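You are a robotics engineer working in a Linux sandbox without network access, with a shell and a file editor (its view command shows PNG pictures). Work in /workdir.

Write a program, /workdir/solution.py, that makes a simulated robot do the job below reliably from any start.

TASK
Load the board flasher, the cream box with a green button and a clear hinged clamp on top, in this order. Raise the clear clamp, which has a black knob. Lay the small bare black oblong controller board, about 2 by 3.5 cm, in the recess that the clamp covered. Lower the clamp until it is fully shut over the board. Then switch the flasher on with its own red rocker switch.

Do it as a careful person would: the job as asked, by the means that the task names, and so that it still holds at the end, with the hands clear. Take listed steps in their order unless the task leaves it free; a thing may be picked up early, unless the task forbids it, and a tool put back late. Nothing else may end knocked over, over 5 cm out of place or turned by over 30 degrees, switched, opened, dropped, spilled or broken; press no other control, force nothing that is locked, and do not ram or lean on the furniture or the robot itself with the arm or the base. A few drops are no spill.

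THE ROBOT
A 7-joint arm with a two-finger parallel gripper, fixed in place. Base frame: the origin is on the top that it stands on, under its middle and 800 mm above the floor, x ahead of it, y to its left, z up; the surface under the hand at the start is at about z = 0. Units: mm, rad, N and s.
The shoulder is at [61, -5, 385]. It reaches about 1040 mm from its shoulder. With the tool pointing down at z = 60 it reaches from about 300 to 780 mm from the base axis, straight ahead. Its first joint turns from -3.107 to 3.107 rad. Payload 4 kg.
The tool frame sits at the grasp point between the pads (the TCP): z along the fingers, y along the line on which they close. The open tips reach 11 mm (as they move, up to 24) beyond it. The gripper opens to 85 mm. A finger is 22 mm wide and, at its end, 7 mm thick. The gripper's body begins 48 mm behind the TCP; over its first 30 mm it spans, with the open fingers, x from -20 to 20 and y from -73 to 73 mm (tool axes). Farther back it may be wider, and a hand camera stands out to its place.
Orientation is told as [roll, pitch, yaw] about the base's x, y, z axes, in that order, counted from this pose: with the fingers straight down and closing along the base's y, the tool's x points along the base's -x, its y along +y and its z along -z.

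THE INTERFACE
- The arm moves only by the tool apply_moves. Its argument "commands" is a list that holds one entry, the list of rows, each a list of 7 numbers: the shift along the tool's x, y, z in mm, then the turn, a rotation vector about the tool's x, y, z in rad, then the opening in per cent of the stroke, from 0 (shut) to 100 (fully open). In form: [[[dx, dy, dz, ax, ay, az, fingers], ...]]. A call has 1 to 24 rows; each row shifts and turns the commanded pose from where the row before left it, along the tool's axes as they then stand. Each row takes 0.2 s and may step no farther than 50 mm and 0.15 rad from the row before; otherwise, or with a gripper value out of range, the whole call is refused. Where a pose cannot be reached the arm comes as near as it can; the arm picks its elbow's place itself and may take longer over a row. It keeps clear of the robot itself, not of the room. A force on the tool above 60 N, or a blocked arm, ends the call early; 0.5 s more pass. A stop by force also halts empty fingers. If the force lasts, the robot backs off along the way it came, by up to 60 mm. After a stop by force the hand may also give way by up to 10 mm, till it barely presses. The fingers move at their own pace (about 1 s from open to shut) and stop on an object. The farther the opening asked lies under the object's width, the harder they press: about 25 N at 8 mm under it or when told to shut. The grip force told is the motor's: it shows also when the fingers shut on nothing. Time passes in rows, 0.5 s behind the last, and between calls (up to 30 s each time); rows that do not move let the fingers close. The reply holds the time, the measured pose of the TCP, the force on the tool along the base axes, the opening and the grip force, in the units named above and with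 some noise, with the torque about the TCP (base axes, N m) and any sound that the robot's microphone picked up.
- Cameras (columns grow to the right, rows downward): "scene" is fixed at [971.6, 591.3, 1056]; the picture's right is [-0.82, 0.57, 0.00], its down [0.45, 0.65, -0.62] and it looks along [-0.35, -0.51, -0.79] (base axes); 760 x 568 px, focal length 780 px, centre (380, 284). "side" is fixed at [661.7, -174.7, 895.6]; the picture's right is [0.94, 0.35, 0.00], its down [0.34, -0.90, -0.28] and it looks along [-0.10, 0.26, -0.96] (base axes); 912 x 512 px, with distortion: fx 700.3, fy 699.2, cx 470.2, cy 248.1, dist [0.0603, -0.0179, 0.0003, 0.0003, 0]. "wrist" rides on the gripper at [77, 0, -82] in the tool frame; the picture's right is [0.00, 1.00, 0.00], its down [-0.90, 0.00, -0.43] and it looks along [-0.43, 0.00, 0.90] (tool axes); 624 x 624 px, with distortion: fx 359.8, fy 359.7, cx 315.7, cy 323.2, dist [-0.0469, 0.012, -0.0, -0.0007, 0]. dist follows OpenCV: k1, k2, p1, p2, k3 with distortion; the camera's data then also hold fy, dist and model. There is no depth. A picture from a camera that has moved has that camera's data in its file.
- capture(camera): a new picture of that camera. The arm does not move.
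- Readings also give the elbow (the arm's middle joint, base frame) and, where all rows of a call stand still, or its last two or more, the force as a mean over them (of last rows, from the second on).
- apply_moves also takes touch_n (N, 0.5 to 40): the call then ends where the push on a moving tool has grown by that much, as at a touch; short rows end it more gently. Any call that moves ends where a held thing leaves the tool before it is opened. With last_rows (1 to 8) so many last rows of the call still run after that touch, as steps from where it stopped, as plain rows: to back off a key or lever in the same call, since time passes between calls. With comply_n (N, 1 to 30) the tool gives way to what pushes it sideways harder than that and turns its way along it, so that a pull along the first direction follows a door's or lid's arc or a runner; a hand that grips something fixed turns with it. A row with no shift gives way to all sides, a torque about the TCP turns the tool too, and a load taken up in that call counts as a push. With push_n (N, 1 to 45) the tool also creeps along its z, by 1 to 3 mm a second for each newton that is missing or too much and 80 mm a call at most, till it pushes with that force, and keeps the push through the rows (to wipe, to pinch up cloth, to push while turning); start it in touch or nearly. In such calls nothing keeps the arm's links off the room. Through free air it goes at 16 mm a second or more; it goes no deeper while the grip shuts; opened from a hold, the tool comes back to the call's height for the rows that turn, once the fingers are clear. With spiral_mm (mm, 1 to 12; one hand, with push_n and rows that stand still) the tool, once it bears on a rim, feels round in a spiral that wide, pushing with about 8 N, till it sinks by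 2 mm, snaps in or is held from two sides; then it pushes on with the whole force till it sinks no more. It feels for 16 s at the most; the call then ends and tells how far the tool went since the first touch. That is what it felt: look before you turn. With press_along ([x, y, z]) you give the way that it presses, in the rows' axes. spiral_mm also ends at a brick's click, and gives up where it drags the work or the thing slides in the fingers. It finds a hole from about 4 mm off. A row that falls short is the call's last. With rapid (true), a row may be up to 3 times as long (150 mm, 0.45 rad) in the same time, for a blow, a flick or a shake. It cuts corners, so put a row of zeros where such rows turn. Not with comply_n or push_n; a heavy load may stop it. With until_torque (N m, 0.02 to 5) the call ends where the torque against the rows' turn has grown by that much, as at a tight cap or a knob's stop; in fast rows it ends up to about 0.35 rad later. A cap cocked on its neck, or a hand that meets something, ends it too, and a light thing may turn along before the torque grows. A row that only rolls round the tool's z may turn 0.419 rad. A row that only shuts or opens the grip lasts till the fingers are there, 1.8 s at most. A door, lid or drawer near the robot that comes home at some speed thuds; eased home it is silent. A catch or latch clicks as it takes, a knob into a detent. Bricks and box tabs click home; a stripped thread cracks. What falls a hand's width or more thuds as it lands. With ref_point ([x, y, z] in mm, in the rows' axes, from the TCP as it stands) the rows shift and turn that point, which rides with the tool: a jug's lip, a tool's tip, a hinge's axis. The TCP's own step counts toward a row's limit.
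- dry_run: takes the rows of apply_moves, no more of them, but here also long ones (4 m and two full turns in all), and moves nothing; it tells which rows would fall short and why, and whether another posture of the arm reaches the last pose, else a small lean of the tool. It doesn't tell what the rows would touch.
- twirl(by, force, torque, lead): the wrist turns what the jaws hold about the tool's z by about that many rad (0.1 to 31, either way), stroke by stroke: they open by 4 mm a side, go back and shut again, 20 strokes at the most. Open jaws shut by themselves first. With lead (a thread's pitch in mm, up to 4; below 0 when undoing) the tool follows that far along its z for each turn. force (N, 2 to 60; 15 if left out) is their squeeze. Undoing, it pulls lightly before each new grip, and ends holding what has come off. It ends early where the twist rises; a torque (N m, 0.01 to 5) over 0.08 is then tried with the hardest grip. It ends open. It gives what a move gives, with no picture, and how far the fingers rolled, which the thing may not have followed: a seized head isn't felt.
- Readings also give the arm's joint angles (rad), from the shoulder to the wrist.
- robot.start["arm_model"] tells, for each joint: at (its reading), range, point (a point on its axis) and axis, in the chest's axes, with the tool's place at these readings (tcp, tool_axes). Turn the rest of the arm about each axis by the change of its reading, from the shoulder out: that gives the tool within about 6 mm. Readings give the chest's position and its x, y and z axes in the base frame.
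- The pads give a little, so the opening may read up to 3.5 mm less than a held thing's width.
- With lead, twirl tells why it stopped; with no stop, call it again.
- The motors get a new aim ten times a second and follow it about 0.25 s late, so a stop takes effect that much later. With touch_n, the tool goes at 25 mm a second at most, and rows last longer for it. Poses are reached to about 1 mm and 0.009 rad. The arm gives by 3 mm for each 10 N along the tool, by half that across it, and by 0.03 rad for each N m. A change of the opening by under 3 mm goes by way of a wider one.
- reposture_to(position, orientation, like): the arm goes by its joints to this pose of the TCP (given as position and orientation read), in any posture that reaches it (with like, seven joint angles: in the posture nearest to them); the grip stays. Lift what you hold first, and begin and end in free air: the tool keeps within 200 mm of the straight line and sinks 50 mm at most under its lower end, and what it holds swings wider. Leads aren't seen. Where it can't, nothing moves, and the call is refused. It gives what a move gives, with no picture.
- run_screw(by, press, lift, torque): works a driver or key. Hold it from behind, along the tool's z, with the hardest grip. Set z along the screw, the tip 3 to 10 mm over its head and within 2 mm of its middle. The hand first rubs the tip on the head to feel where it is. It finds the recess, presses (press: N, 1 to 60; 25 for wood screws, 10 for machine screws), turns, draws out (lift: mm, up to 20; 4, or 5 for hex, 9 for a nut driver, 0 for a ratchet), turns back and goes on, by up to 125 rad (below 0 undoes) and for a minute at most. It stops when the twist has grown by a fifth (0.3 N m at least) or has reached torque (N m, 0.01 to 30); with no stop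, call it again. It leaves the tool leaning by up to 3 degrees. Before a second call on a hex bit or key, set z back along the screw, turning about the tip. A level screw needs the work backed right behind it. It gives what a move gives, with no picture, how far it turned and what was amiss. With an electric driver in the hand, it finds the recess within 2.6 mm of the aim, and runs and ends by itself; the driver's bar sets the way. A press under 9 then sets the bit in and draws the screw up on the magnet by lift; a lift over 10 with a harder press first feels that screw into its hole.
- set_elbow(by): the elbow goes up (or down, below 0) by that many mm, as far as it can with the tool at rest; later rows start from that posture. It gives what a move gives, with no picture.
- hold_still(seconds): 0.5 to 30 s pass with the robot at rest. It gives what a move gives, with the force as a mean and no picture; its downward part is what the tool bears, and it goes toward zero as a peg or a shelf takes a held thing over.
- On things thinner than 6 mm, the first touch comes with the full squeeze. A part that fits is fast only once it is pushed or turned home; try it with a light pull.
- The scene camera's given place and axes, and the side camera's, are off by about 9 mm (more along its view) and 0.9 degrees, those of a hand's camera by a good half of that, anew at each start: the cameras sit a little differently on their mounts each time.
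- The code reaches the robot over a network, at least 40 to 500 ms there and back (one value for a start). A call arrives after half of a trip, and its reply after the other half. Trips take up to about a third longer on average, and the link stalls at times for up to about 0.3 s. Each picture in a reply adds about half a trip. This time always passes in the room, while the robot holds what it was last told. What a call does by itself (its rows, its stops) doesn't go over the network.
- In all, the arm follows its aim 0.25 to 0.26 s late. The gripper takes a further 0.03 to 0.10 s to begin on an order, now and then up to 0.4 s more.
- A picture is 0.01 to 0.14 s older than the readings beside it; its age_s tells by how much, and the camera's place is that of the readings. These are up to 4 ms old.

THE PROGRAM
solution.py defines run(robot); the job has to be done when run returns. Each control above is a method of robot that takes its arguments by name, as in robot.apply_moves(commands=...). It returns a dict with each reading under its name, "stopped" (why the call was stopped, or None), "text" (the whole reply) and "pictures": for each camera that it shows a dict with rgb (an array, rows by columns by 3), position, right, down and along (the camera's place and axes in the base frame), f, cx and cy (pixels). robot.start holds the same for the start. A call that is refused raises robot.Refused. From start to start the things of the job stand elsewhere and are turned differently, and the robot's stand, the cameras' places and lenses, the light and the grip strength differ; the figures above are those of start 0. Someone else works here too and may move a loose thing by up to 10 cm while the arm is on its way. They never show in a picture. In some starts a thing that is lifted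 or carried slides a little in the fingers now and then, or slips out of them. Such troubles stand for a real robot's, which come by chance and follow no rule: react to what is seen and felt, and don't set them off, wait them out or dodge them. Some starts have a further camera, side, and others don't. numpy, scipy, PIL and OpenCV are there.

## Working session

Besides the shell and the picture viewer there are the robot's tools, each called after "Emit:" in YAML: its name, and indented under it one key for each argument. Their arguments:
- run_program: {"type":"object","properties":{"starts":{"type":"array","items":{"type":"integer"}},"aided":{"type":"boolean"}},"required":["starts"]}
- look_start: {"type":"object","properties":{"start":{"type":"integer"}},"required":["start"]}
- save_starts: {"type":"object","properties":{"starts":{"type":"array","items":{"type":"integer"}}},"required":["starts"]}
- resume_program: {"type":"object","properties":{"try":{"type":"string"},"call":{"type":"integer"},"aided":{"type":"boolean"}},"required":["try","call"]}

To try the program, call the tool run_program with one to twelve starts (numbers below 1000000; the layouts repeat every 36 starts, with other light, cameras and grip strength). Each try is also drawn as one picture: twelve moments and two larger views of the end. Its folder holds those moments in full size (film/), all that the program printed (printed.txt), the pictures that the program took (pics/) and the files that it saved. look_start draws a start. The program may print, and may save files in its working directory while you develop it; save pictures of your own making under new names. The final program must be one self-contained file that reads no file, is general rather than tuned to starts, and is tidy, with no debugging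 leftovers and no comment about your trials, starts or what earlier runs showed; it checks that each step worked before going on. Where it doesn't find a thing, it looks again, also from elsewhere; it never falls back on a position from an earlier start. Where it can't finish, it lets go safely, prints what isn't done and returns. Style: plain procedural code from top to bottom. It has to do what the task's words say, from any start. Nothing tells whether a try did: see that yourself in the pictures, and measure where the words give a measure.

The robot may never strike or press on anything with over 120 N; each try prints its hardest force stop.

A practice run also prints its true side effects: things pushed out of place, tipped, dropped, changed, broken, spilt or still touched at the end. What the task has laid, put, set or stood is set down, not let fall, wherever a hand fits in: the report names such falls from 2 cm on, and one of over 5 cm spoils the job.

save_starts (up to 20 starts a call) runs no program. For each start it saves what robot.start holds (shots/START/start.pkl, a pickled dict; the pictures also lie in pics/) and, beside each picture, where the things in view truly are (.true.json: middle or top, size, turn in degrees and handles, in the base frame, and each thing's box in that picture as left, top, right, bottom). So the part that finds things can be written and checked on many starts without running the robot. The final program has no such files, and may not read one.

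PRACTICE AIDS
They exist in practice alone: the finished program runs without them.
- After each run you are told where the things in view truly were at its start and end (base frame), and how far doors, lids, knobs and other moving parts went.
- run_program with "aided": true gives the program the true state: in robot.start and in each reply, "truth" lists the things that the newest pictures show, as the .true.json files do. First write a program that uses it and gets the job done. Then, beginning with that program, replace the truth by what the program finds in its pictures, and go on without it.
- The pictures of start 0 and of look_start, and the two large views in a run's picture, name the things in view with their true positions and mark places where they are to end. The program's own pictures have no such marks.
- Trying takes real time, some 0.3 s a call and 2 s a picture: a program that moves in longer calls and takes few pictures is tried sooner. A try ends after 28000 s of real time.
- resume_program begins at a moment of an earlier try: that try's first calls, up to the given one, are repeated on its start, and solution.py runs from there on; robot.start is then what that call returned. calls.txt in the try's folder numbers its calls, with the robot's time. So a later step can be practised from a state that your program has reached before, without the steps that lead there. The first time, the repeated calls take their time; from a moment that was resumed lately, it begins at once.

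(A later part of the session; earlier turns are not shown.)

Emit:
run_program:
  starts: [624,625,630,633,634,635,636,639,640,645,646,613]

```text
start 624: the program ran to its end; ended at 203 s after 100 calls; force stops 0; side effects: none; picture: runs/030_start624/film.png
truly, at the start (base frame, mm): flasher clamp middle [744.0, 4.0, 57.0], turned to -0.0 degrees (shut 0.0, open 105.0); controller board middle [502.0, -35.0, 7.0], turned -45.0 degrees; flasher nest top [745.0, 3.0, 46.0], turned 48.0 degrees; flasher switch middle [783.0, -64.0, 25.0], turned to -12.0 degrees (shut -12.0, open 12.0); bag of rubber pads middle [426.0, 164.0, 7.0], turned -45.0 degrees; trackball cup middle [374.0, 112.0, 16.0], turned -45.0 degrees; bag with audio cable middle [359.0, 257.0, 11.0], turned -45.0 degrees; wrapped holder board middle [487.0, 211.0, 7.0], turned -45.0 degrees; flattened mat sleeve middle [413.0, 154.0, 0.0], turned -45.0 degrees; desk mat middle [477.0, 195.0, 3.0], turned -45.0 degrees; sensor chip middle [498.0, 140.0, 12.0], turned -50.0 degrees; sensor lens middle [514.0, 153.0, 12.0], turned -51.0 degrees; controller box lid middle [477.0, 100.0, 8.0], turned to 180.3 degrees (shut 0.0, open 182.0); sensor box middle [516.0, 132.0, 9.0], turned -51.0 degrees; round sensor board middle [524.0, 123.0, 11.0], turned -51.0 degrees; sensor box lid middle [558.0, 165.0, 18.0], turned to 160.1 degrees (shut 0.0, open 182.0)
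truly, at the end (base frame, mm): flasher clamp middle [743.0, 6.0, 57.0], turned to -0.0 degrees (shut 0.0, open 105.0); controller board middle [744.0, 6.0, 48.0], turned 47.0 degrees; flasher nest top [743.0, 6.0, 46.0], turned 46.0 degrees; flasher switch middle [780.0, -62.0, 25.0], turned to 12.0 degrees (shut -12.0, open 12.0); flash button middle [796.0, 32.0, 49.0], slid to -0.0 (shut 0.0, open 3.0); board flasher middle [761.0, 17.0, 31.0], turned 46.0 degrees; trackball middle [820.0, -198.0, 21.0], turned -45.0 degrees; ball rest ring middle [820.0, -198.0, 4.0], turned -45.0 degrees; label printer switch middle [919.0, -173.0, 31.0], turned to -12.0 degrees (shut -12.0, open 12.0); keycap puller middle [686.0, -185.0, 8.0], turned -37.0 degrees; case screw middle [796.0, -266.0, 7.0], turned 25.0 degrees; label printer middle [988.0, -157.0, 39.0], turned -45.0 degrees; print button middle [984.0, -203.0, 80.0], slid to -0.0 (shut 0.0, open 3.0); label printer lid middle [1018.0, -127.0, 82.0], turned to -0.0 degrees (shut 0.0, open 105.0); block battery middle [662.0, -250.0, 31.0], turned -45.0 degrees; cable middle [641.0, 57.0, 6.0], turned to 0.0 degrees (shut -55.0, open 55.0)
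truly, parts that move: flasher clamp turns from 0 (shut) to 105 (open) degrees: -0 at the start, -0 to 105 on the way, -0 at the end; flasher switch turns from -12 (shut) to 12 (open) degrees: -12 at the start, -12 to 12 on the way, 12 at the end; controller box lid turns from 0 (shut) to 182 (open) degrees: 180.3 at the start, 180.3 to 180.3 on the way, 180.3 at the end; sensor box lid turns from 0 (shut) to 182 (open) degrees: 160.1 at the start, 160.1 to 160.1 on the way, 160.1 at the end; cable turns from -55 (shut) to 55 (open) degrees: 0 at the start, 0 to 0 on the way, 0 at the end; cable turns from -55 (shut) to 55 (open) degrees: 0 at the start, 0 to 0 on the way, 0 at the end; cable turns from -55 (shut) to 55 (open) degrees: 0 at the start, 0 to 0 on the way, 0 at the end; cable turns from -55 (shut) to 55 (open) degrees: -0 at the start, -0 to -0 on the way, -0 at the end
Setback: stopped in row 4: the force on the tool changed by as much as was asked; the commanded pose now lies on the row's line, as far along as the tool got
The board is clamped in the flasher and the flasher is on.

start 625: the program ran to its end; ended at 235 s after 94 calls; force stops 0; side effects: none; picture: runs/030_start625/film.png
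truly, at the start (base frame, mm): flasher clamp middle [746.0, 51.0, 57.0], turned to -0.0 degrees (shut 0.0, open 105.0); controller board middle [471.0, 60.0, 9.0], turned 12.0 degrees; flasher nest top [746.0, 50.0, 45.0], turned -1.0 degrees; flasher switch middle [720.0, -23.0, 25.0], turned to -12.0 degrees (shut -12.0, open 12.0); test key a middle [526.0, -206.0, 44.0], slid to -0.0 (shut 0.0, open 4.0); test key s middle [546.0, -226.0, 44.0], slid to -0.0 (shut 0.0, open 4.0); test key d middle [566.0, -246.0, 44.0], slid to -0.0 (shut 0.0, open 4.0); test key f middle [585.0, -266.0, 44.0], slid to -0.0 (shut 0.0, open 4.0); key tester switch middle [503.0, -221.0, 21.0], turned to -12.0 degrees (shut -12.0, open 12.0); cross screwdriver middle [502.0, -148.0, 15.0], turned 43.0 degrees; block battery middle [626.0, -215.0, 31.0], turned -45.0 degrees; key tester middle [575.0, -217.0, 20.0], turned -45.0 degrees; keycap puller middle [651.0, -150.0, 8.0], turned -37.0 degrees; cable middle [521.0, 10.0, 6.0], turned to -0.0 degrees (shut -55.0, open 55.0); wrapped base plate middle [381.0, -41.0, 9.0], turned -45.0 degrees; white ribbon cable middle [503.0, 28.0, 6.0], turned -45.0 degrees
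truly, at the end (base frame, mm): flasher clamp middle [745.0, 51.0, 57.0], turned to -0.0 degrees (shut 0.0, open 105.0); controller board middle [745.0, 50.0, 48.0], turned -1.0 degrees; flasher nest top [745.0, 50.0, 45.0], turned -1.0 degrees; flasher switch middle [719.0, -23.0, 25.0], turned to 12.0 degrees (shut -12.0, open 12.0); flash button middle [800.0, 29.0, 47.0], slid to -0.0 (shut 0.0, open 3.0); board flasher middle [765.0, 45.0, 31.0], turned -1.0 degrees; trackball middle [785.0, -163.0, 21.0], turned -45.0 degrees; keycap puller middle [651.0, -150.0, 8.0], turned -37.0 degrees; ball rest ring middle [785.0, -163.0, 4.0], turned -45.0 degrees; cable middle [606.0, 92.0, 6.0], turned to 0.0 degrees (shut -55.0, open 55.0); cable middle [566.0, 53.0, 6.0], turned to 0.0 degrees (shut -55.0, open 55.0); white ribbon cable middle [588.0, 110.0, 6.0], turned -45.0 degrees; screw tray middle [750.0, -255.0, 11.0], turned -45.0 degrees; cable middle [521.0, 10.0, 6.0], turned to 0.0 degrees (shut -55.0, open 55.0); white ribbon cable middle [548.0, 71.0, 6.0], turned -45.0 degrees; case screw middle [777.0, -268.0, 7.0], turned 23.0 degrees
truly, parts that move: flasher clamp turns from 0 (shut) to 105 (open) degrees: -0 at the start, -0 to 105 on the way, -0 at the end; flasher switch turns from -12 (shut) to 12 (open) degrees: -12 at the start, -12 to 12 on the way, 12 at the end; test key a slides from 0 (shut) to 4 (open) mm: -0 at the start, -0 to -0 on the way, -0 at the end; test key s slides from 0 (shut) to 4 (open) mm: -0 at the start, -0 to -0 on the way, -0 at the end; test key d slides from 0 (shut) to 4 (open) mm: -0 at the start, -0 to -0 on the way, -0 at the end; test key f slides from 0 (shut) to 4 (open) mm: -0 at the start, -0 to -0 on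 the way, -0 at the end; key tester switch turns from -12 (shut) to 12 (open) degrees: -12 at the start, -12 to -12 on the way, -12 at the end; cable turns from -55 (shut) to 55 (open) degrees: -0 at the start, -0 to -0 on the way, -0 at the end
The board is clamped in the flasher and the flasher is on.

start 630: the program ran to its end; ended at 189 s after 92 calls; force stops 0; side effects: none; picture: runs/030_start630/film.png
truly, at the start (base frame, mm): flasher clamp middle [772.0, 103.0, 57.0], turned to -0.0 degrees (shut 0.0, open 105.0); controller board middle [468.0, 60.0, 9.0], turned 72.0 degrees; flasher nest top [772.0, 102.0, 45.0], turned 46.0 degrees; flasher switch middle [808.0, 33.0, 25.0], turned to -12.0 degrees (shut -12.0, open 12.0); test key a middle [526.0, -206.0, 44.0], slid to -0.0 (shut 0.0, open 4.0); test key s middle [546.0, -226.0, 44.0], slid to -0.0 (shut 0.0, open 4.0); test key d middle [566.0, -246.0, 44.0], slid to -0.0 (shut 0.0, open 4.0); test key f middle [586.0, -266.0, 44.0], slid to -0.0 (shut 0.0, open 4.0); key tester switch middle [503.0, -221.0, 21.0], turned to -12.0 degrees (shut -12.0, open 12.0); cross screwdriver middle [502.0, -148.0, 15.0], turned 43.0 degrees; key tester middle [575.0, -217.0, 20.0], turned -45.0 degrees; block battery middle [626.0, -215.0, 31.0], turned -45.0 degrees; keycap puller middle [651.0, -149.0, 8.0], turned -37.0 degrees; wrapped base plate middle [381.0, -41.0, 9.0], turned -45.0 degrees; brown key switch middle [612.0, -353.0, 12.0], turned -39.0 degrees; brown key switch middle [628.0, -340.0, 12.0], turned -169.0 degrees
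truly, at the end (base frame, mm): flasher clamp middle [771.0, 99.0, 57.0], turned to -0.0 degrees (shut 0.0, open 105.0); controller board middle [772.0, 99.0, 48.0], turned 47.0 degrees; flasher nest top [772.0, 99.0, 45.0], turned 47.0 degrees; flasher switch middle [808.0, 30.0, 25.0], turned to 12.0 degrees (shut -12.0, open 12.0); flash button middle [824.0, 125.0, 47.0], slid to -0.0 (shut 0.0, open 3.0); board flasher middle [789.0, 110.0, 31.0], turned 47.0 degrees; label printer switch middle [883.0, -138.0, 31.0], turned to -12.0 degrees (shut -12.0, open 12.0); label printer lid middle [982.0, -92.0, 82.0], turned to -0.0 degrees (shut 0.0, open 105.0); label printer middle [953.0, -122.0, 39.0], turned -45.0 degrees; trackball middle [785.0, -162.0, 21.0], turned -45.0 degrees; ball rest ring middle [785.0, -162.0, 4.0], turned -45.0 degrees; print button middle [949.0, -168.0, 80.0], slid to -0.0 (shut 0.0, open 3.0); board flasher cord middle [871.0, 204.0, 15.0]; board flasher plug middle [1002.0, 182.0, 88.0], turned -45.0 degrees; cable middle [606.0, 92.0, 6.0], turned to 0.0 degrees (shut -55.0, open 55.0); bag of audio jacks middle [647.0, 175.0, 8.0], turned -45.0 degrees
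truly, parts that move: flasher clamp turns from 0 (shut) to 105 (open) degrees: -0 at the start, -0 to 104.7 on the way, -0 at the end; flasher switch turns from -12 (shut) to 12 (open) degrees: -12 at the start, -12 to 12 on the way, 12 at the end; test key a slides from 0 (shut) to 4 (open) mm: -0 at the start, -0 to -0 on the way, -0 at the end; test key s slides from 0 (shut) to 4 (open) mm: -0 at the start, -0 to -0 on the way, -0 at the end; test key d slides from 0 (shut) to 4 (open) mm: -0 at the start, -0 to -0 on the way, -0 at the end; test key f slides from 0 (shut) to 4 (open) mm: -0 at the start, -0 to -0 on the way, -0 at the end; key tester switch turns from -12 (shut) to 12 (open) degrees: -12 at the start, -12 to -12 on the way, -12 at the end; cable turns from -55 (shut) to 55 (open) degrees: 0 at the start, 0 to 0 on the way, 0 at the end
The board is clamped in the flasher and the flasher is on.

start 633: the program ran to its end; ended at 198 s after 105 calls; force stops 0; side effects: none; picture: runs/030_start633/film.png
truly, at the start (base frame, mm): flasher clamp middle [719.0, 8.0, 57.0], turned to -0.0 degrees (shut 0.0, open 105.0); controller board middle [499.0, -21.0, 7.0], turned -138.0 degrees; flasher nest top [719.0, 7.0, 45.0], turned 1.0 degrees; flasher switch middle [696.0, -67.0, 25.0], turned to -12.0 degrees (shut -12.0, open 12.0); white ribbon cable middle [548.0, 71.0, 6.0], turned -45.0 degrees; cable middle [530.0, 88.0, 6.0], turned to -0.0 degrees (shut -55.0, open 55.0); cable middle [566.0, 54.0, 6.0], turned to 0.0 degrees (shut -55.0, open 55.0); cable middle [512.0, 105.0, 6.0], turned to -0.0 degrees (shut -55.0, open 55.0); white ribbon cable middle [503.0, 28.0, 6.0], turned -45.0 degrees; cable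 middle [486.0, 46.0, 6.0], turned to -0.0 degrees (shut -55.0, open 55.0); white ribbon cable middle [588.0, 110.0, 6.0], turned -45.0 degrees; cable middle [521.0, 10.0, 6.0], turned to 0.0 degrees (shut -55.0, open 55.0); cable middle [572.0, 128.0, 6.0], turned to -0.0 degrees (shut -55.0, open 55.0); cable middle [503.0, 126.0, 5.0], turned to -0.0 degrees (shut -55.0, open 55.0); rainbow ribbon cable middle [480.0, 108.0, 5.0], turned -45.0 degrees; cable middle [606.0, 92.0, 6.0], turned to 0.0 degrees (shut -55.0, open 55.0)
truly, at the end (base frame, mm): flasher clamp middle [718.0, 8.0, 57.0], turned to -0.0 degrees (shut 0.0, open 105.0); controller board middle [718.0, 7.0, 48.0], turned 2.0 degrees; flasher nest top [718.0, 7.0, 45.0], turned 2.0 degrees; flasher switch middle [695.0, -67.0, 25.0], turned to 12.0 degrees (shut -12.0, open 12.0); flash button middle [774.0, -12.0, 47.0], slid to -0.0 (shut 0.0, open 3.0); keycap puller middle [651.0, -149.0, 8.0], turned -37.0 degrees; board flasher middle [738.0, 2.0, 31.0], turned 2.0 degrees; trackball middle [785.0, -162.0, 21.0], turned -45.0 degrees; ball rest ring middle [785.0, -162.0, 4.0], turned -45.0 degrees; block battery middle [626.0, -215.0, 31.0], turned -45.0 degrees; screw tray middle [750.0, -254.0, 11.0], turned -45.0 degrees; label printer switch middle [883.0, -138.0, 31.0], turned to -12.0 degrees (shut -12.0, open 12.0); key tester middle [575.0, -217.0, 20.0], turned -45.0 degrees; test key s middle [546.0, -226.0, 44.0], slid to -0.0 (shut 0.0, open 4.0); test key d middle [566.0, -246.0, 44.0], slid to -0.0 (shut 0.0, open 4.0); test key a middle [526.0, -206.0, 44.0], slid to -0.0 (shut 0.0, open 4.0)
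truly, parts that move: flasher clamp turns from 0 (shut) to 105 (open) degrees: -0 at the start, -0 to 105 on the way, -0 at the end; flasher switch turns from -12 (shut) to 12 (open) degrees: -12 at the start, -12 to 12 on the way, 12 at the end; cable turns from -55 (shut) to 55 (open) degrees: -0 at the start, -0 to -0 on the way, -0 at the end; cable turns from -55 (shut) to 55 (open) degrees: 0 at the start, 0 to 0 on the way, 0 at the end; cable turns from -55 (shut) to 55 (open) degrees: -0 at the start, -0 to -0 on the way, -0 at the end; cable turns from -55 (shut) to 55 (open) degrees: -0 at the start, -0 to -0 on the way, -0 at the end; cable turns from -55 (shut) to 55 (open) degrees: 0 at the start, 0 to 0 on the way, 0 at the end; cable turns from -55 (shut) to 55 (open) degrees: -0 at the start, -0 to -0 on the way, -0 at the end
The board is clamped in the flasher and the flasher is on.

start 634: the program ran to its end; ended at 333 s after 143 calls; force stops 0; side effects: none; picture: runs/030_start634/film.png
truly, at the start (base frame, mm): flasher clamp middle [756.0, 6.0, 57.0], turned to -0.0 degrees (shut 0.0, open 105.0); controller board middle [467.0, 0.0, 7.0], turned -45.0 degrees; flasher nest top [756.0, 6.0, 45.0], turned -40.0 degrees; flasher switch middle [690.0, -34.0, 25.0], turned to -12.0 degrees (shut -12.0, open 12.0); controller box lid middle [442.0, 135.0, 8.0], turned to 180.3 degrees (shut 0.0, open 182.0); round sensor board middle [489.0, 159.0, 11.0], turned -51.0 degrees; cable middle [457.0, 89.0, 5.0], turned to 0.0 degrees (shut -55.0, open 55.0); rainbow ribbon cable middle [480.0, 108.0, 5.0], turned -45.0 degrees; cable middle [468.0, 64.0, 6.0], turned to -0.0 degrees (shut -55.0, open 55.0); sensor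 chip middle [462.0, 175.0, 12.0], turned -50.0 degrees; cable middle [435.0, 71.0, 5.0], turned to 0.0 degrees (shut -55.0, open 55.0); cable middle [512.0, 105.0, 6.0], turned to -0.0 degrees (shut -55.0, open 55.0); cable middle [503.0, 126.0, 5.0], turned to -0.0 degrees (shut -55.0, open 55.0); controller box middle [398.0, 100.0, 10.0], turned -51.0 degrees; cable middle [486.0, 46.0, 6.0], turned to -0.0 degrees (shut -55.0, open 55.0); sensor box middle [481.0, 167.0, 9.0], turned -51.0 degrees
truly, at the end (base frame, mm): flasher clamp middle [756.0, 7.0, 57.0], turned to -0.0 degrees (shut 0.0, open 105.0); controller board middle [756.0, 6.0, 48.0], turned -40.0 degrees; flasher nest top [756.0, 7.0, 45.0], turned -40.0 degrees; flasher switch middle [689.0, -33.0, 25.0], turned to 12.0 degrees (shut -12.0, open 12.0); flash button middle [784.0, -44.0, 47.0], slid to -0.0 (shut 0.0, open 3.0); board flasher middle [768.0, -10.0, 31.0], turned -40.0 degrees; keycap puller middle [651.0, -149.0, 8.0], turned -37.0 degrees; trackball middle [785.0, -162.0, 21.0], turned -45.0 degrees; block battery middle [626.0, -215.0, 31.0], turned -45.0 degrees; cable middle [566.0, 54.0, 6.0], turned to 0.0 degrees (shut -55.0, open 55.0); ball rest ring middle [785.0, -162.0, 4.0], turned -45.0 degrees; cable middle [606.0, 92.0, 6.0], turned to 0.0 degrees (shut -55.0, open 55.0); cable middle [521.0, 10.0, 6.0], turned to 0.0 degrees (shut -55.0, open 55.0); white ribbon cable middle [548.0, 71.0, 6.0], turned -45.0 degrees; white ribbon cable middle [589.0, 110.0, 6.0], turned -45.0 degrees; white ribbon cable middle [503.0, 28.0, 6.0], turned -45.0 degrees
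truly, parts that move: flasher clamp turns from 0 (shut) to 105 (open) degrees: -0 at the start, -0 to 102.2 on the way, -0 at the end; flasher switch turns from -12 (shut) to 12 (open) degrees: -12 at the start, -12 to 12 on the way, 12 at the end; controller box lid turns from 0 (shut) to 182 (open) degrees: 180.3 at the start, 180.3 to 180.3 on the way, 180.3 at the end; cable turns from -55 (shut) to 55 (open) degrees: 0 at the start, 0 to 0 on the way, 0 at the end; cable turns from -55 (shut) to 55 (open) degrees: -0 at the start, -0 to -0 on the way, -0 at the end; cable turns from -55 (shut) to 55 (open) degrees: 0 at the start, 0 to 0 on the way, 0 at the end; cable turns from -55 (shut) to 55 (open) degrees: -0 at the start, -0 to -0 on the way, -0 at the end; cable turns from -55 (shut) to 55 (open) degrees: -0 at the start, -0 to -0 on the way, -0 at the end
Setback: the board does not lie flat in the recess
The board is clamped in the flasher and the flasher is on.

start 635: the program ran to its end; ended at 426 s after 162 calls; force stops 0; side effects: none; picture: runs/030_start635/film.png
truly, at the start (base frame, mm): flasher clamp middle [797.0, -39.0, 57.0], turned to -0.0 degrees (shut 0.0, open 105.0); controller board middle [497.0, 18.0, 9.0], turned 20.0 degrees; flasher nest top [798.0, -40.0, 45.0], turned 32.0 degrees; flasher switch middle [816.0, -115.0, 25.0], turned to -12.0 degrees (shut -12.0, open 12.0); sensor box lid middle [558.0, 165.0, 18.0], turned to 160.1 degrees (shut 0.0, open 182.0); sensor lens middle [514.0, 153.0, 12.0], turned -51.0 degrees; sensor chip middle [498.0, 140.0, 12.0], turned -50.0 degrees; round sensor board middle [524.0, 123.0, 11.0], turned -51.0 degrees; sensor box middle [516.0, 132.0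, 9.0], turned -51.0 degrees; wrapped holder board middle [487.0, 211.0, 7.0], turned -45.0 degrees; controller box lid middle [477.0, 100.0, 8.0], turned to 180.3 degrees (shut 0.0, open 182.0); cable middle [560.0, 110.0, 5.0], turned to -0.0 degrees (shut -55.0, open 55.0); cable middle [581.0, 130.0, 5.0], turned to -0.0 degrees (shut -55.0, open 55.0); desk mat middle [477.0, 195.0, 3.0], turned -45.0 degrees; cable middle [538.0, 91.0, 5.0], turned to -0.0 degrees (shut -55.0, open 55.0); cable middle [590.0, 111.0, 6.0], turned to -0.0 degrees (shut -55.0, open 55.0)
truly, at the end (base frame, mm): flasher clamp middle [798.0, -39.0, 57.0], turned to -0.0 degrees (shut 0.0, open 105.0); controller board middle [799.0, -39.0, 48.0], turned 32.0 degrees; flasher nest top [798.0, -39.0, 45.0], turned 32.0 degrees; flasher switch middle [816.0, -115.0, 25.0], turned to 12.0 degrees (shut -12.0, open 12.0); trackball middle [820.0, -198.0, 21.0], turned -45.0 degrees; flash button middle [856.0, -28.0, 47.0], slid to -0.0 (shut 0.0, open 3.0); label printer switch middle [919.0, -173.0, 31.0], turned to -12.0 degrees (shut -12.0, open 12.0); ball rest ring middle [820.0, -198.0, 4.0], turned -45.0 degrees; board flasher middle [818.0, -33.0, 31.0], turned 32.0 degrees; print button middle [984.0, -203.0, 80.0], slid to -0.0 (shut 0.0, open 3.0); case screw middle [796.0, -266.0, 7.0], turned 25.0 degrees; label printer middle [988.0, -157.0, 39.0], turned -45.0 degrees; number keycap middle [900.0, -277.0, 22.0], turned -45.0 degrees; case screw middle [802.0, -282.0, 7.0], turned 101.0 degrees; brass insert middle [812.0, -285.0, 7.0], turned -127.0 degrees; keycap puller middle [686.0, -185.0, 8.0], turned -37.0 degrees
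truly, parts that move: flasher clamp turns from 0 (shut) to 105 (open) degrees: -0 at the start, -0 to 103.3 on the way, -0 at the end; flasher switch turns from -12 (shut) to 12 (open) degrees: -12 at the start, -12 to 12 on the way, 12 at the end; sensor box lid turns from 0 (shut) to 182 (open) degrees: 160.1 at the start, 160.1 to 160.1 on the way, 160.1 at the end; controller box lid turns from 0 (shut) to 182 (open) degrees: 180.3 at the start, 180.3 to 180.6 on the way, 180.6 at the end; cable turns from -55 (shut) to 55 (open) degrees: -0 at the start, -0 to -0 on the way, -0 at the end; cable turns from -55 (shut) to 55 (open) degrees: -0 at the start, -0 to -0 on the way, -0 at the end; cable turns from -55 (shut) to 55 (open) degrees: -0 at the start, -0 to -0 on the way, -0 at the end; cable turns from -55 (shut) to 55 (open) degrees: -0 at the start, -0 to -0 on the way, -0 at the end
Setback: stopped in row 15: the held thing left the tool; the commanded pose is now the measured one
Setback: the board had to be put right first
The board is clamped in the flasher and the flasher is on.

start 636: the program ran to its end; ended at 208 s after 99 calls; force stops 0; side effects: none; picture: runs/030_start636/film.png
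truly, at the start (base frame, mm): flasher clamp middle [725.0, -41.0, 57.0], turned to -0.0 degrees (shut 0.0, open 105.0); controller board middle [502.0, -35.0, 7.0], turned -45.0 degrees; flasher nest top [725.0, -42.0, 45.0], turned 35.0 degrees; flasher switch middle [746.0, -116.0, 25.0], turned to -12.0 degrees (shut -12.0, open 12.0); key tester switch middle [538.0, -256.0, 21.0], turned to -12.0 degrees (shut -12.0, open 12.0); test key a middle [561.0, -242.0, 44.0], slid to -0.0 (shut 0.0, open 4.0); test key s middle [581.0, -262.0, 44.0], slid to -0.0 (shut 0.0, open 4.0); test key d middle [601.0, -281.0, 44.0], slid to -0.0 (shut 0.0, open 4.0); test key f middle [621.0, -301.0, 44.0], slid to -0.0 (shut 0.0, open 4.0); key tester middle [610.0, -252.0, 20.0], turned -45.0 degrees; brown key switch middle [647.0, -389.0, 12.0], turned -39.0 degrees; brown key switch middle [652.0, -413.0, 12.0], turned 133.0 degrees; cross screwdriver middle [537.0, -184.0, 15.0], turned 43.0 degrees; brown key switch middle [663.0, -376.0, 12.0], turned -169.0 degrees; brown key switch middle [668.0, -399.0, 12.0], turned 160.0 degrees; brown key switch middle [686.0, -426.0, 12.0], turned -30.0 degrees
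truly, at the end (base frame, mm): flasher clamp middle [724.0, -42.0, 57.0], turned to -0.0 degrees (shut 0.0, open 105.0); controller board middle [724.0, -43.0, 48.0], turned 34.0 degrees; flasher nest top [724.0, -42.0, 45.0], turned 34.0 degrees; flasher switch middle [745.0, -117.0, 25.0], turned to 12.0 degrees (shut -12.0, open 12.0); flash button middle [781.0, -28.0, 47.0], slid to -0.0 (shut 0.0, open 3.0); trackball middle [820.0, -198.0, 21.0], turned -45.0 degrees; board flasher middle [744.0, -35.0, 31.0], turned 34.0 degrees; ball rest ring middle [820.0, -198.0, 4.0], turned -45.0 degrees; keycap puller middle [686.0, -185.0, 8.0], turned -37.0 degrees; block battery middle [662.0, -251.0, 31.0], turned -45.0 degrees; case screw middle [796.0, -267.0, 7.0], turned 25.0 degrees; label printer switch middle [919.0, -173.0, 31.0], turned to -12.0 degrees (shut -12.0, open 12.0); case screw middle [802.0, -282.0, 7.0], turned 101.0 degrees; screw tray middle [785.0, -290.0, 11.0], turned -45.0 degrees; brass insert middle [812.0, -285.0, 7.0], turned -127.0 degrees; brass insert middle [792.0, -295.0, 7.0], turned 166.0 degrees
truly, parts that move: flasher clamp turns from 0 (shut) to 105 (open) degrees: -0 at the start, -0 to 105 on the way, -0 at the end; flasher switch turns from -12 (shut) to 12 (open) degrees: -12 at the start, -12 to 12 on the way, 12 at the end; key tester switch turns from -12 (shut) to 12 (open) degrees: -12 at the start, -12 to -12 on the way, -12 at the end; test key a slides from 0 (shut) to 4 (open) mm: -0 at the start, -0 to -0 on the way, -0 at the end; test key s slides from 0 (shut) to 4 (open) mm: -0 at the start, -0 to -0 on the way, -0 at the end; test key d slides from 0 (shut) to 4 (open) mm: -0 at the start, -0 to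 -0 on the way, -0 at the end; test key f slides from 0 (shut) to 4 (open) mm: -0 at the start, -0 to -0 on the way, -0 at the end; cable turns from -55 (shut) to 55 (open) degrees: 0 at the start, 0 to 0 on the way, 0 at the end
The board is clamped in the flasher and the flasher is on.

start 639: the program ran to its end; ended at 300 s after 137 calls; force stops 0; side effects: none; picture: runs/030_start639/film.png
truly, at the start (base frame, mm): flasher clamp middle [826.0, -2.0, 57.0], turned to -0.0 degrees (shut 0.0, open 105.0); controller board middle [502.0, -35.0, 7.0], turned -45.0 degrees; flasher nest top [825.0, -3.0, 45.0], turned -52.0 degrees; flasher switch middle [752.0, -28.0, 25.0], turned to -12.0 degrees (shut -12.0, open 12.0); wrapped base plate middle [416.0, -76.0, 9.0], turned -45.0 degrees; test key a middle [562.0, -242.0, 44.0], slid to -0.0 (shut 0.0, open 4.0); cross screwdriver middle [537.0, -184.0, 15.0], turned 43.0 degrees; cable middle [556.0, -25.0, 6.0], turned to 0.0 degrees (shut -55.0, open 55.0); white ribbon cable middle [538.0, -7.0, 6.0], turned -45.0 degrees; cable middle [521.0, 10.0, 6.0], turned to -0.0 degrees (shut -55.0, open 55.0); cable middle [448.0, 17.0, 5.0], turned to 0.0 degrees (shut -55.0, open 55.0); cable middle [503.0, 28.0, 6.0], turned to -0.0 degrees (shut -55.0, open 55.0); cable middle [470.0, 36.0, 5.0], turned to 0.0 degrees (shut -55.0, open 55.0); test key s middle [581.0, -261.0, 44.0], slid to -0.0 (shut 0.0, open 4.0); cable middle [493.0, 54.0, 5.0], turned to 0.0 degrees (shut -55.0, open 55.0); key tester switch middle [539.0, -256.0, 21.0], turned to -12.0 degrees (shut -12.0, open 12.0)
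truly, at the end (base frame, mm): flasher clamp middle [830.0, -1.0, 57.0], turned to -0.0 degrees (shut 0.0, open 105.0); controller board middle [829.0, -2.0, 48.0], turned -53.0 degrees; flasher nest top [829.0, -2.0, 45.0], turned -53.0 degrees; flasher switch middle [756.0, -26.0, 25.0], turned to 12.0 degrees (shut -12.0, open 12.0); flash button middle [846.0, -58.0, 47.0], slid to -0.0 (shut 0.0, open 3.0); board flasher middle [837.0, -21.0, 31.0], turned -53.0 degrees; cable middle [641.0, 57.0, 6.0], turned to 0.0 degrees (shut -55.0, open 55.0); cable middle [601.0, 18.0, 6.0], turned to 0.0 degrees (shut -55.0, open 55.0); keycap puller middle [686.0, -185.0, 8.0], turned -37.0 degrees; white ribbon cable middle [624.0, 75.0, 6.0], turned -45.0 degrees; trackball middle [820.0, -198.0, 21.0], turned -45.0 degrees; white ribbon cable middle [583.0, 36.0, 6.0], turned -45.0 degrees; ball rest ring middle [820.0, -198.0, 4.0], turned -45.0 degrees; cable middle [556.0, -25.0, 6.0], turned to 0.0 degrees (shut -55.0, open 55.0); bag of audio jacks middle [682.0, 139.0, 8.0], turned -45.0 degrees; cable middle [607.0, 93.0, 6.0], turned to -0.0 degrees (shut -55.0, open 55.0)
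truly, parts that move: flasher clamp turns from 0 (shut) to 105 (open) degrees: -0 at the start, -0 to 99.8 on the way, -0 at the end; flasher switch turns from -12 (shut) to 12 (open) degrees: -12 at the start, -12 to 12 on the way, 12 at the end; test key a slides from 0 (shut) to 4 (open) mm: -0 at the start, -0 to -0 on the way, -0 at the end; cable turns from -55 (shut) to 55 (open) degrees: 0 at the start, 0 to 0 on the way, 0 at the end; cable turns from -55 (shut) to 55 (open) degrees: -0 at the start, -0 to -0 on the way, -0 at the end; cable turns from -55 (shut) to 55 (open) degrees: 0 at the start, 0 to 0 on the way, 0 at the end; cable turns from -55 (shut) to 55 (open) degrees: -0 at the start, -0 to -0 on the way, -0 at the end; cable turns from -55 (shut) to 55 (open) degrees: 0 at the start, 0 to 0 on the way, 0 at the end
Setback: the board does not lie flat in the recess
Setback: stopped in row 3: the held thing left the tool; the commanded pose is now the measured one
The board is clamped in the flasher and the flasher is on.

start 640: the program ran to its end; ended at 2421 s after 1488 calls; force stops 0; side effects: none; picture: runs/030_start640/film.png
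truly, at the start (base frame, mm): flasher clamp middle [772.0, -72.0, 57.0], turned to -0.0 degrees (shut 0.0, open 105.0); controller board middle [538.0, -23.0, 9.0], turned -83.0 degrees; flasher nest top [773.0, -73.0, 45.0], turned 28.0 degrees; flasher switch middle [785.0, -149.0, 25.0], turned to -12.0 degrees (shut -12.0, open 12.0); key tester switch middle [574.0, -291.0, 21.0], turned to -12.0 degrees (shut -12.0, open 12.0); test key a middle [597.0, -277.0, 44.0], slid to -0.0 (shut 0.0, open 4.0); test key s middle [617.0, -297.0, 44.0], slid to -0.0 (shut 0.0, open 4.0); test key d middle [637.0, -317.0, 44.0], slid to -0.0 (shut 0.0, open 4.0); cross screwdriver middle [573.0, -219.0, 15.0], turned 43.0 degrees; test key f middle [656.0, -336.0, 44.0], slid to -0.0 (shut 0.0, open 4.0); key tester middle [646.0, -288.0, 20.0], turned -45.0 degrees
truly, at the end (base frame, mm): flasher clamp middle [772.0, -72.0, 57.0], turned to -0.0 degrees (shut 0.0, open 105.0); controller board middle [538.0, -23.0, 9.0], turned -83.0 degrees; flasher nest top [773.0, -73.0, 45.0], turned 28.0 degrees; flasher switch middle [785.0, -149.0, 25.0], turned to -12.0 degrees (shut -12.0, open 12.0); key tester switch middle [574.0, -291.0, 21.0], turned to -12.0 degrees (shut -12.0, open 12.0); test key a middle [597.0, -277.0, 44.0], slid to -0.0 (shut 0.0, open 4.0); test key s middle [617.0, -297.0, 44.0], slid to -0.0 (shut 0.0, open 4.0); cross screwdriver middle [573.0, -219.0, 15.0], turned 43.0 degrees
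truly, parts that move: flasher clamp turns from 0 (shut) to 105 (open) degrees: -0 at the start, -0 to -0 on the way, -0 at the end; flasher switch turns from -12 (shut) to 12 (open) degrees: -12 at the start, -12 to -12 on the way, -12 at the end; key tester switch turns from -12 (shut) to 12 (open) degrees: -12 at the start, -12 to -12 on the way, -12 at the end; test key a slides from 0 (shut) to 4 (open) mm: -0 at the start, -0 to -0 on the way, -0 at the end; test key s slides from 0 (shut) to 4 (open) mm: -0 at the start, -0 to -0 on the way, -0 at the end; test key d slides from 0 (shut) to 4 (open) mm: -0 at the start, -0 to -0 on the way, -0 at the end; test key f slides from 0 (shut) to 4 (open) mm: -0 at the start, -0 to -0 on the way, -0 at the end; cable turns from -55 (shut) to 55 (open) degrees: 0 at the start, 0 to 0 on the way, 0 at the end
Setback: the flasher was not found
Setback: the flasher was not found
Setback: the flasher was not found
Setback: the flasher was not found
Setback: the flasher was not found
Setback: the flasher was not found
Setback: the flasher was not found
Setback: the flasher was not found
Setback: the flasher was not found
Setback: the flasher was not found
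Setback: the flasher was not found
Setback: the flasher was not found
Setback: the flasher was not found
Setback: the flasher was not found
Setback: the flasher was not found
Setback: the flasher was not found
Setback: the flasher was not found
Setback: the flasher was not found
Setback: the flasher was not found
Setback: the flasher was not found
Setback: the flasher was not found
Setback: the flasher was not found
Setback: the flasher was not found
Setback: the flasher was not found
Setback: the flasher was not found
Setback: the flasher was not found
Setback: the flasher was not found
Setback: the flasher was not found
Setback: the flasher was not found
Setback: the flasher was not found
Setback: the flasher was not found
Setback: the flasher was not found
Setback: the flasher was not found
Setback: the flasher was not found
Setback: the flasher was not found
Setback: the flasher was not found
Setback: the flasher was not found
Setback: the flasher was not found
Setback: the flasher was not found
Setback: the flasher was not found
Not done: raising the clamp, laying the board in the recess, shutting the clamp, switching the flasher on

start 645: the program ran to its end; ended at 219 s after 93 calls; force stops 0; side effects: none; picture: runs/030_start645/film.png
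truly, at the start (base frame, mm): flasher clamp middle [778.0, -22.0, 57.0], turned to -0.0 degrees (shut 0.0, open 105.0); controller board middle [470.0, 0.0, 7.0], turned -142.0 degrees; flasher nest top [778.0, -23.0, 45.0], turned -24.0 degrees; flasher switch middle [726.0, -80.0, 25.0], turned to -12.0 degrees (shut -12.0, open 12.0); bag of bearing balls middle [501.0, 326.0, 7.0], turned -45.0 degrees; bag of screws middle [545.0, 276.0, 9.0], turned -45.0 degrees; wrapped plate board middle [436.0, 382.0, 6.0], turned -45.0 degrees; wrapped holder board middle [487.0, 211.0, 7.0], turned -45.0 degrees; desk mat middle [477.0, 195.0, 3.0], turned -45.0 degrees; bag of thumb boards middle [591.0, 234.0, 7.0], turned -45.0 degrees; bag with audio cable middle [359.0, 257.0, 11.0], turned -45.0 degrees; sensor box lid middle [558.0, 165.0, 18.0], turned to 160.1 degrees (shut 0.0, open 182.0); sensor lens middle [514.0, 153.0, 12.0], turned -51.0 degrees; sensor chip middle [498.0, 140.0, 12.0], turned -50.0 degrees; bag of rubber pads middle [426.0, 164.0, 7.0], turned -45.0 degrees; sensor box middle [516.0, 132.0, 9.0], turned -51.0 degrees
truly, at the end (base frame, mm): flasher clamp middle [776.0, -23.0, 57.0], turned to -0.0 degrees (shut 0.0, open 105.0); controller board middle [775.0, -24.0, 48.0], turned -22.0 degrees; flasher nest top [775.0, -24.0, 45.0], turned -22.0 degrees; flasher switch middle [725.0, -82.0, 25.0], turned to 12.0 degrees (shut -12.0, open 12.0); flash button middle [819.0, -63.0, 47.0], slid to -0.0 (shut 0.0, open 3.0); board flasher middle [792.0, -36.0, 31.0], turned -22.0 degrees; keycap puller middle [686.0, -185.0, 8.0], turned -37.0 degrees; trackball middle [820.0, -198.0, 21.0], turned -45.0 degrees; block battery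 middle [662.0, -250.0, 31.0], turned -45.0 degrees; ball rest ring middle [820.0, -198.0, 4.0], turned -45.0 degrees; cable middle [602.0, 18.0, 6.0], turned to 0.0 degrees (shut -55.0, open 55.0); case screw middle [796.0, -266.0, 7.0], turned 25.0 degrees; cable middle [641.0, 57.0, 6.0], turned to 0.0 degrees (shut -55.0, open 55.0); cable middle [556.0, -25.0, 6.0], turned to 0.0 degrees (shut -55.0, open 55.0); key tester middle [610.0, -252.0, 20.0], turned -45.0 degrees; test key s middle [581.0, -261.0, 44.0], slid to -0.0 (shut 0.0, open 4.0)
truly, parts that move: flasher clamp turns from 0 (shut) to 105 (open) degrees: -0 at the start, -0 to 104.8 on the way, -0 at the end; flasher switch turns from -12 (shut) to 12 (open) degrees: -12 at the start, -12 to 12 on the way, 12 at the end; sensor box lid turns from 0 (shut) to 182 (open) degrees: 160.1 at the start, 160.1 to 160.1 on the way, 160.1 at the end; controller box lid turns from 0 (shut) to 182 (open) degrees: 180.3 at the start, 180.3 to 180.3 on the way, 180.3 at the end; cable turns from -55 (shut) to 55 (open) degrees: 0 at the start, 0 to 0 on the way, 0 at the end; cable turns from -55 (shut) to 55 (open) degrees: 0 at the start, 0 to 0 on the way, 0 at the end; cable turns from -55 (shut) to 55 (open) degrees: 0 at the start, 0 to 0 on the way, 0 at the end; cable turns from -55 (shut) to 55 (open) degrees: -0 at the start, -0 to -0 on the way, -0 at the end
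The board is clamped in the flasher and the flasher is on.

start 646: the program ran to its end; ended at 171 s after 89 calls; force stops 0; side effects: none; picture: runs/030_start646/film.png
truly, at the start (base frame, mm): flasher clamp middle [770.0, -37.0, 57.0], turned to -0.0 degrees (shut 0.0, open 105.0); controller board middle [543.0, -74.0, 7.0], turned 27.0 degrees; flasher nest top [770.0, -38.0, 45.0], turned 2.0 degrees; flasher switch middle [747.0, -112.0, 25.0], turned to -12.0 degrees (shut -12.0, open 12.0); sensor box lid middle [593.0, 130.0, 18.0], turned to 160.1 degrees (shut 0.0, open 182.0); sensor lens middle [550.0, 118.0, 12.0], turned -51.0 degrees; sensor chip middle [533.0, 105.0, 12.0], turned -50.0 degrees; round sensor board middle [560.0, 88.0, 11.0], turned -51.0 degrees; sensor box middle [552.0, 96.0, 9.0], turned -51.0 degrees; wrapped holder board middle [522.0, 176.0, 7.0], turned -45.0 degrees; cable middle [616.0, 95.0, 5.0], turned to -0.0 degrees (shut -55.0, open 55.0); cable middle [595.0, 75.0, 5.0], turned to -0.0 degrees (shut -55.0, open 55.0); desk mat middle [513.0, 159.0, 3.0], turned -45.0 degrees; cable middle [573.0, 56.0, 5.0], turned to -0.0 degrees (shut -55.0, open 55.0); cable middle [625.0, 76.0, 6.0], turned to -0.0 degrees (shut -55.0, open 55.0); controller box lid middle [512.0, 65.0, 8.0], turned to 180.3 degrees (shut 0.0, open 182.0)
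truly, at the end (base frame, mm): flasher clamp middle [769.0, -37.0, 57.0], turned to -0.0 degrees (shut 0.0, open 105.0); controller board middle [769.0, -38.0, 48.0], turned 1.0 degrees; flasher nest top [769.0, -37.0, 45.0], turned 1.0 degrees; flasher switch middle [746.0, -111.0, 25.0], turned to 12.0 degrees (shut -12.0, open 12.0); flash button middle [825.0, -56.0, 47.0], slid to -0.0 (shut 0.0, open 3.0); board flasher middle [789.0, -42.0, 31.0], turned 1.0 degrees; keycap puller middle [722.0, -220.0, 8.0], turned -37.0 degrees; trackball middle [856.0, -233.0, 21.0], turned -45.0 degrees; block battery middle [697.0, -286.0, 31.0], turned -45.0 degrees; ball rest ring middle [856.0, -233.0, 4.0], turned -45.0 degrees; cable middle [637.0, -17.0, 6.0], turned to 0.0 degrees (shut -55.0, open 55.0); cable middle [677.0, 21.0, 6.0], turned to 0.0 degrees (shut -55.0, open 55.0); cable middle [591.0, -60.0, 6.0], turned to 0.0 degrees (shut -55.0, open 55.0); key tester middle [646.0, -288.0, 20.0], turned -45.0 degrees; test key a middle [597.0, -277.0, 44.0], slid to -0.0 (shut 0.0, open 4.0); test key s middle [617.0, -297.0, 44.0], slid to -0.0 (shut 0.0, open 4.0)
truly, parts that move: flasher clamp turns from 0 (shut) to 105 (open) degrees: -0 at the start, -0 to 105 on the way, -0 at the end; flasher switch turns from -12 (shut) to 12 (open) degrees: -12 at the start, -12 to 12 on the way, 12 at the end; sensor box lid turns from 0 (shut) to 182 (open) degrees: 160.1 at the start, 160.1 to 160.1 on the way, 160.1 at the end; cable turns from -55 (shut) to 55 (open) degrees: -0 at the start, -0 to -0 on the way, -0 at the end; cable turns from -55 (shut) to 55 (open) degrees: -0 at the start, -0 to -0 on the way, -0 at the end; cable turns from -55 (shut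) to 55 (open) degrees: -0 at the start, -0 to -0 on the way, -0 at the end; cable turns from -55 (shut) to 55 (open) degrees: -0 at the start, -0 to -0 on the way, -0 at the end; controller box lid turns from 0 (shut) to 182 (open) degrees: 180.3 at the start, 180.3 to 180.3 on the way, 180.3 at the end
The board is clamped in the flasher and the flasher is on.

start 613: the program ran to its end; ended at 216 s after 105 calls; force stops 0; side effects: none; picture: runs/030_start613/film.png
truly, at the start (base frame, mm): flasher clamp middle [872.0, -11.0, 57.0], turned to -0.0 degrees (shut 0.0, open 105.0); controller board middle [538.0, -70.0, 7.0], turned -45.0 degrees; flasher nest top [871.0, -11.0, 45.0], turned -30.0 degrees; flasher switch middle [813.0, -63.0, 25.0], turned to -12.0 degrees (shut -12.0, open 12.0); wrapped plate board middle [472.0, 347.0, 6.0], turned -45.0 degrees; bag of bearing balls middle [536.0, 290.0, 7.0], turned -45.0 degrees; bag of screws middle [580.0, 241.0, 9.0], turned -45.0 degrees; wrapped holder board middle [522.0, 176.0, 7.0], turned -45.0 degrees; bag with audio cable middle [394.0, 222.0, 11.0], turned -45.0 degrees; bag of thumb boards middle [627.0, 199.0, 7.0], turned -45.0 degrees; desk mat middle [513.0, 159.0, 3.0], turned -45.0 degrees; sensor box lid middle [593.0, 130.0, 18.0], turned to 160.1 degrees (shut 0.0, open 182.0); sensor lens middle [550.0, 118.0, 12.0], turned -51.0 degrees; bag of rubber pads middle [461.0, 129.0, 7.0], turned -45.0 degrees; sensor chip middle [533.0, 105.0, 12.0], turned -50.0 degrees; flattened mat sleeve middle [448.0, 119.0, 0.0], turned -45.0 degrees
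truly, at the end (base frame, mm): flasher clamp middle [878.0, -5.0, 57.0], turned to -0.0 degrees (shut 0.0, open 105.0); controller board middle [877.0, -6.0, 48.0], turned -26.0 degrees; flasher nest top [877.0, -6.0, 45.0], turned -27.0 degrees; flasher switch middle [822.0, -60.0, 25.0], turned to 12.0 degrees (shut -12.0, open 12.0); flash button middle [918.0, -48.0, 47.0], slid to -0.0 (shut 0.0, open 3.0); board flasher middle [893.0, -19.0, 31.0], turned -27.0 degrees; trackball middle [856.0, -233.0, 21.0], turned -45.0 degrees; ball rest ring middle [856.0, -233.0, 4.0], turned -45.0 degrees; keycap puller middle [722.0, -220.0, 8.0], turned -37.0 degrees; cable middle [676.0, 21.0, 6.0], turned to 0.0 degrees (shut -55.0, open 55.0); label printer switch middle [954.0, -208.0, 31.0], turned to -12.0 degrees (shut -12.0, open 12.0); cable middle [637.0, -17.0, 6.0], turned to 0.0 degrees (shut -55.0, open 55.0); white ribbon cable middle [659.0, 40.0, 6.0], turned -45.0 degrees; bag of audio jacks middle [717.0, 104.0, 8.0], turned -45.0 degrees; white ribbon cable middle [618.0, 0.0, 6.0], turned -45.0 degrees; case screw middle [831.0, -302.0, 7.0], turned 25.0 degrees
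truly, parts that move: flasher clamp turns from 0 (shut) to 105 (open) degrees: -0 at the start, -0 to 89.5 on the way, -0 at the end; flasher switch turns from -12 (shut) to 12 (open) degrees: -12 at the start, -12 to 12 on the way, 12 at the end; sensor box lid turns from 0 (shut) to 182 (open) degrees: 160.1 at the start, 160.1 to 160.1 on the way, 160.1 at the end; leg turns from 0 (shut) to 4 (open) degrees: -0 at the start, -0 to -0 on the way, -0 at the end; cable turns from -55 (shut) to 55 (open) degrees: 0 at the start, 0 to 0 on the way, 0 at the end; cable turns from -55 (shut) to 55 (open) degrees: 0 at the start, 0 to 0 on the way, 0 at the end; controller box lid turns from 0 (shut) to 182 (open) degrees: 180.3 at the start, 180.3 to 180.3 on the way, 180.3 at the end; cable turns from -55 (shut) to 55 (open) degrees: 0 at the start, 0 to 0 on the way, 0 at the end
The board is clamped in the flasher and the flasher is on.
```

```bash
cd /workdir/runs/030_start640 && ls | head; ls pics | head -30; head -70 log.txt | cut -c1-220
```

```text
calls.txt
film
film.png
log.pkl
log.txt
pics
printed.txt
snap.pkl
solution.py
000_scene.json
000_scene.png
000_side.json
000_side.png
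000_wrist.json
000_wrist.png
001_scene.json
001_scene.png
002_side.json
002_side.png
011_wrist.json
011_wrist.png
014_wrist.json
014_wrist.png
018_wrist.json
018_wrist.png
020_wrist.json
020_wrist.png
023_wrist.json
023_wrist.png
027_wrist.json
027_wrist.png
030_wrist.json
030_wrist.png
032_wrist.json
032_wrist.png
034_wrist.json
034_wrist.png
038_wrist.json
038_wrist.png
>> raise_clamp
>> find_flasher
   #1 capture taken
   #2 capture taken
 = spot_flasher (0.905 [759.58 -68.13   0.  ] rpy [ 0.  0. 27.])
   #3 t1.6 [336.2, -419.1, 324.0] [0.0, 0.0, 0.0] F[0.29, 0.11, -0.27] w85.0 q[-0.96  0.52  0.06  1.43 -0.03  1.19 -2.12] 
   #4 t9.5 [252.1, -293.1, 227.7] [-0.058, -0.04, 0.002] F[-0.4, -0.1, -0.8] w85.0 q[-0.94  0.32  0.08  2.15 -0.05  0.6  -2.1 ] 
   #5 t13.1 [219.7, -242.6, 190.4] [-0.077, -0.056, 0.002] F[-0.6, 0.5, 1.2] w85.0 q[-0.94  0.32  0.07  2.4  -0.08  0.33 -2.06] 
   #6 t23.5 [344.7, -22.6, 189.7] [0.098, 0.032, -1.934] F[0.3, 0.1, 0.2] w85.0 q[-0.14  0.31 -0.06  2.42  0.05  0.31  1.24] 
   #7 t27.3 [758.4, -44.7, 160.3] [0.14, 0.04, -1.929] F[0.7, -0.11, 0.17] w85.0 q[-0.07  1.06 -0.    0.92  0.01  1.02  1.27] 
   #8 t28.5 [759.9, -50.0, 160.3] [0.14, 0.04, -1.929] F[0.34, -0.26, 0.27] w85.0 q[-0.08  1.06 -0.01  0.91  0.01  1.02  1.28] 
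   #9 capture taken
   #10 t32.5 [738.9, -65.6, 237.6] [0.003, 0.44, 3.061] F[-0.01, 0.04, -0.11] w85.0 q[ 0.04  0.76  0.25  1.41 -0.33  0.57  0.26] 
   #11 capture taken
   #12 t35.1 [705.1, -63.8, 142.5] [0.009, 0.745, 3.061] F[-0.35, -0.13, 0.1] w85.0 q[-0.24  0.87 -0.21  1.89 -0.28 -0.37  0.4 ] 
   #13 t36.2 [705.0, -62.4, 142.6] [-0.002, 0.75, 3.055] F[0.14, -0.2, 0.2] w85.0 q[-0.25  0.88 -0.22  1.89 -0.28 -0.38  0.39] 
   #14 capture taken
   #15 t38.5 [738.4, -65.5, 127.9] [0.0, 0.443, 3.051] F[-0.1, 0.0, -0.12] w85.0 q[-0.    0.92  0.17  1.48 -0.41  0.32  0.35] 
   #16 capture taken
   #17 t42.5 [757.2, -83.0, 160.8] [-0.147, 0.042, 1.749] F[0.24, 0.11, -0.14] w85.0 q[ 0.1   1.1   0.6   0.94 -0.62  1.09 -0.97] 
   #18 capture taken
 = calibrate_mount True
 = fit_flasher ([859.12  -6.55 -23.88] rpy [ 0.   0.  20.3] 0.040)
 = spot_flasher (0.000 None)
 = spot_flasher (0.000 None)
 = spot_flasher (0.000 None)
 = spot_flasher (0.000 None)
 = spot_flasher (0.000 None)
 = spot_flasher (0.980 [779.6  -73.77   0.  ] rpy [ 0.  0. 30.])
   #19 t50.2 [780.5, -56.3, 161.8] [0.145, 0.043, -1.934] F[-0.2, 0.1, -1.0] w85.0 q[-0.04  1.12  0.11  0.78 -0.11  1.09  1.33] 
   #20 t51.4 [780.3, -55.8, 161.3] [0.145, 0.044, -1.936] F[-0.12, 0.1, 0.17] w85.0 q[-0.04  1.12  0.11  0.78 -0.11  1.09  1.33] 
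   #21 capture taken
   #22 t55.4 [758.0, -69.9, 238.6] [-0.002, 0.443, 3.053] F[-0.02, 0.14, 0.35] w85.0 q[ 0.08  0.81  0.36  1.33 -0.46  0.63  0.34] 
   #23 capture taken
   #24 t58.0 [724.1, -67.4, 141.2] [0.003, 0.752, 3.051] F[0.12, -0.09, -0.05] w85.0 q[-0.29  0.91 -0.27  1.82 -0.42 -0.36  0.56] 
   #25 capture taken
   #26 t60.4 [757.4, -70.3, 128.2] [0.0, 0.445, 3.048] F[-0.04, -0.14, -0.05] w85.0 q[ 0.03  0.96  0.25  1.4  -0.52  0.39  0.42] 
   #27 capture taken
   #28 t64.3 [777.6, -88.6, 161.0] [-0.149, 0.039, 1.747] F[0.18, -0.16, -0.09] w85.0 q[ 0.08  1.16  0.66  0.8  -0.67  1.18 -0.99] 
   #29 t65.5 [777.1, -89.6, 161.2] [-0.149, 0.039, 1.747] F[-0.21, 0.27, 0.22] w85.0 q[ 0.08  1.16  0.66  0.8  -0.67  1.18 -0.98] 
   #30 capture taken
 = fit_flasher ([774.13 -74.34  -2.  ] rpy [ 0.   0.  28.1] 0.147)
 = spot_flasher (0.000 None)
 = spot_flasher (0.000 None)
 = spot_flasher (0.000 None)
 = spot_flasher (0.000 None)
 = spot_flasher (0.000 None)
   #31 t69.9 [435.0, -295.2, 235.5] [0.003, 0.302, 2.486] F[-0.42, -0.14, -0.09] w85.0 q[-0.34  0.45  0.45  2.   -0.47  0.47  0.45] 
   #32 t71.1 [435.1, -296.9, 235.1] [0.003, 0.302, 2.486] F[0.01, -0.1, -0.03] w85.0 q[-0.34  0.46  0.45  1.99 -0.47  0.47  0.46] 
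   #33 capture taken
 = spot_flasher (0.000 None)
   #34 t74.0 [531.6, -83.3, 238.5] [0.002, 0.302, 2.981] F[0.41, 0.34, -0.23] w85.0 q[ 0.08  0.44  0.35  1.98 -0.37  0.46  0.37] 
   #35 t75.2 [531.1, -79.7, 235.7] [0.002, 0.3, 2.981] F[0.17, 0.31, -0.16] w85.0 q[ 0.09  0.44  0.35  1.99 -0.38  0.45  0.36] 
   #36 capture taken
 = spot_flasher (0.000 None)
   #37 t78.3 [738.4, -219.7, 229.6] [-0.004, 0.295, 2.829] F[0.21, -0.07, 0.07] w85.0 q[-0.14  0.92  0.41  1.06 -0.43  0.93  0.25] 
   #38 t79.5 [740.6, -222.2, 233.7] [0.0, 0.302, 2.831] F[0.02, -0.2, 0.07] w85.0 q[-0.14  0.92  0.42  1.05 -0.43  0.93  0.25] 
   #39 capture taken
 = spot_flasher (0.000 None)
   #40 t82.7 [624.5, -442.9, 236.0] [-0.004, 0.302, 2.489] F[-0.12, -0.23, 0.09] w85.0 q[-0.47  0.93  0.48  1.04 -0.49  0.96  0.29] 
   #41 capture taken
 = spot_flasher (0.000 None)
   #42 t85.8 [442.7, -613.7, 238.8] [0.0, 0.304, 2.133] F[-0.1, -0.31, -0.14] w85.0 q[-0.8   0.95  0.52  1.01 -0.52  0.99  0.29] 
   #43 t87.0 [439.9, -613.0, 237.0] [0.0, 0.304, 2.133] F[-0.13, -0.01, 0.23] w85.0 q[-0.8   0.95  0.52  1.02 -0.53  0.98  0.3 ] 
   #44 capture taken
 = spot_flasher (0.000 None)
   #45 t90.2 [248.9, -445.3, 235.7] [0.002, 0.3, 1.984] F[-0.41, -0.04, -0.19] w85.0 q[-0.79  0.48  0.53  1.98 -0.55  0.5   0.53] 
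   #46 t91.4 [247.9, -443.4, 235.5] [0.002, 0.3, 1.984] F[-0.08, 0.1, 0.06] w85.0 q[-0.79  0.47  0.53  1.98 -0.55  0.5   0.53] 
   #47 capture taken
 = spot_flasher (0.000 None)
```

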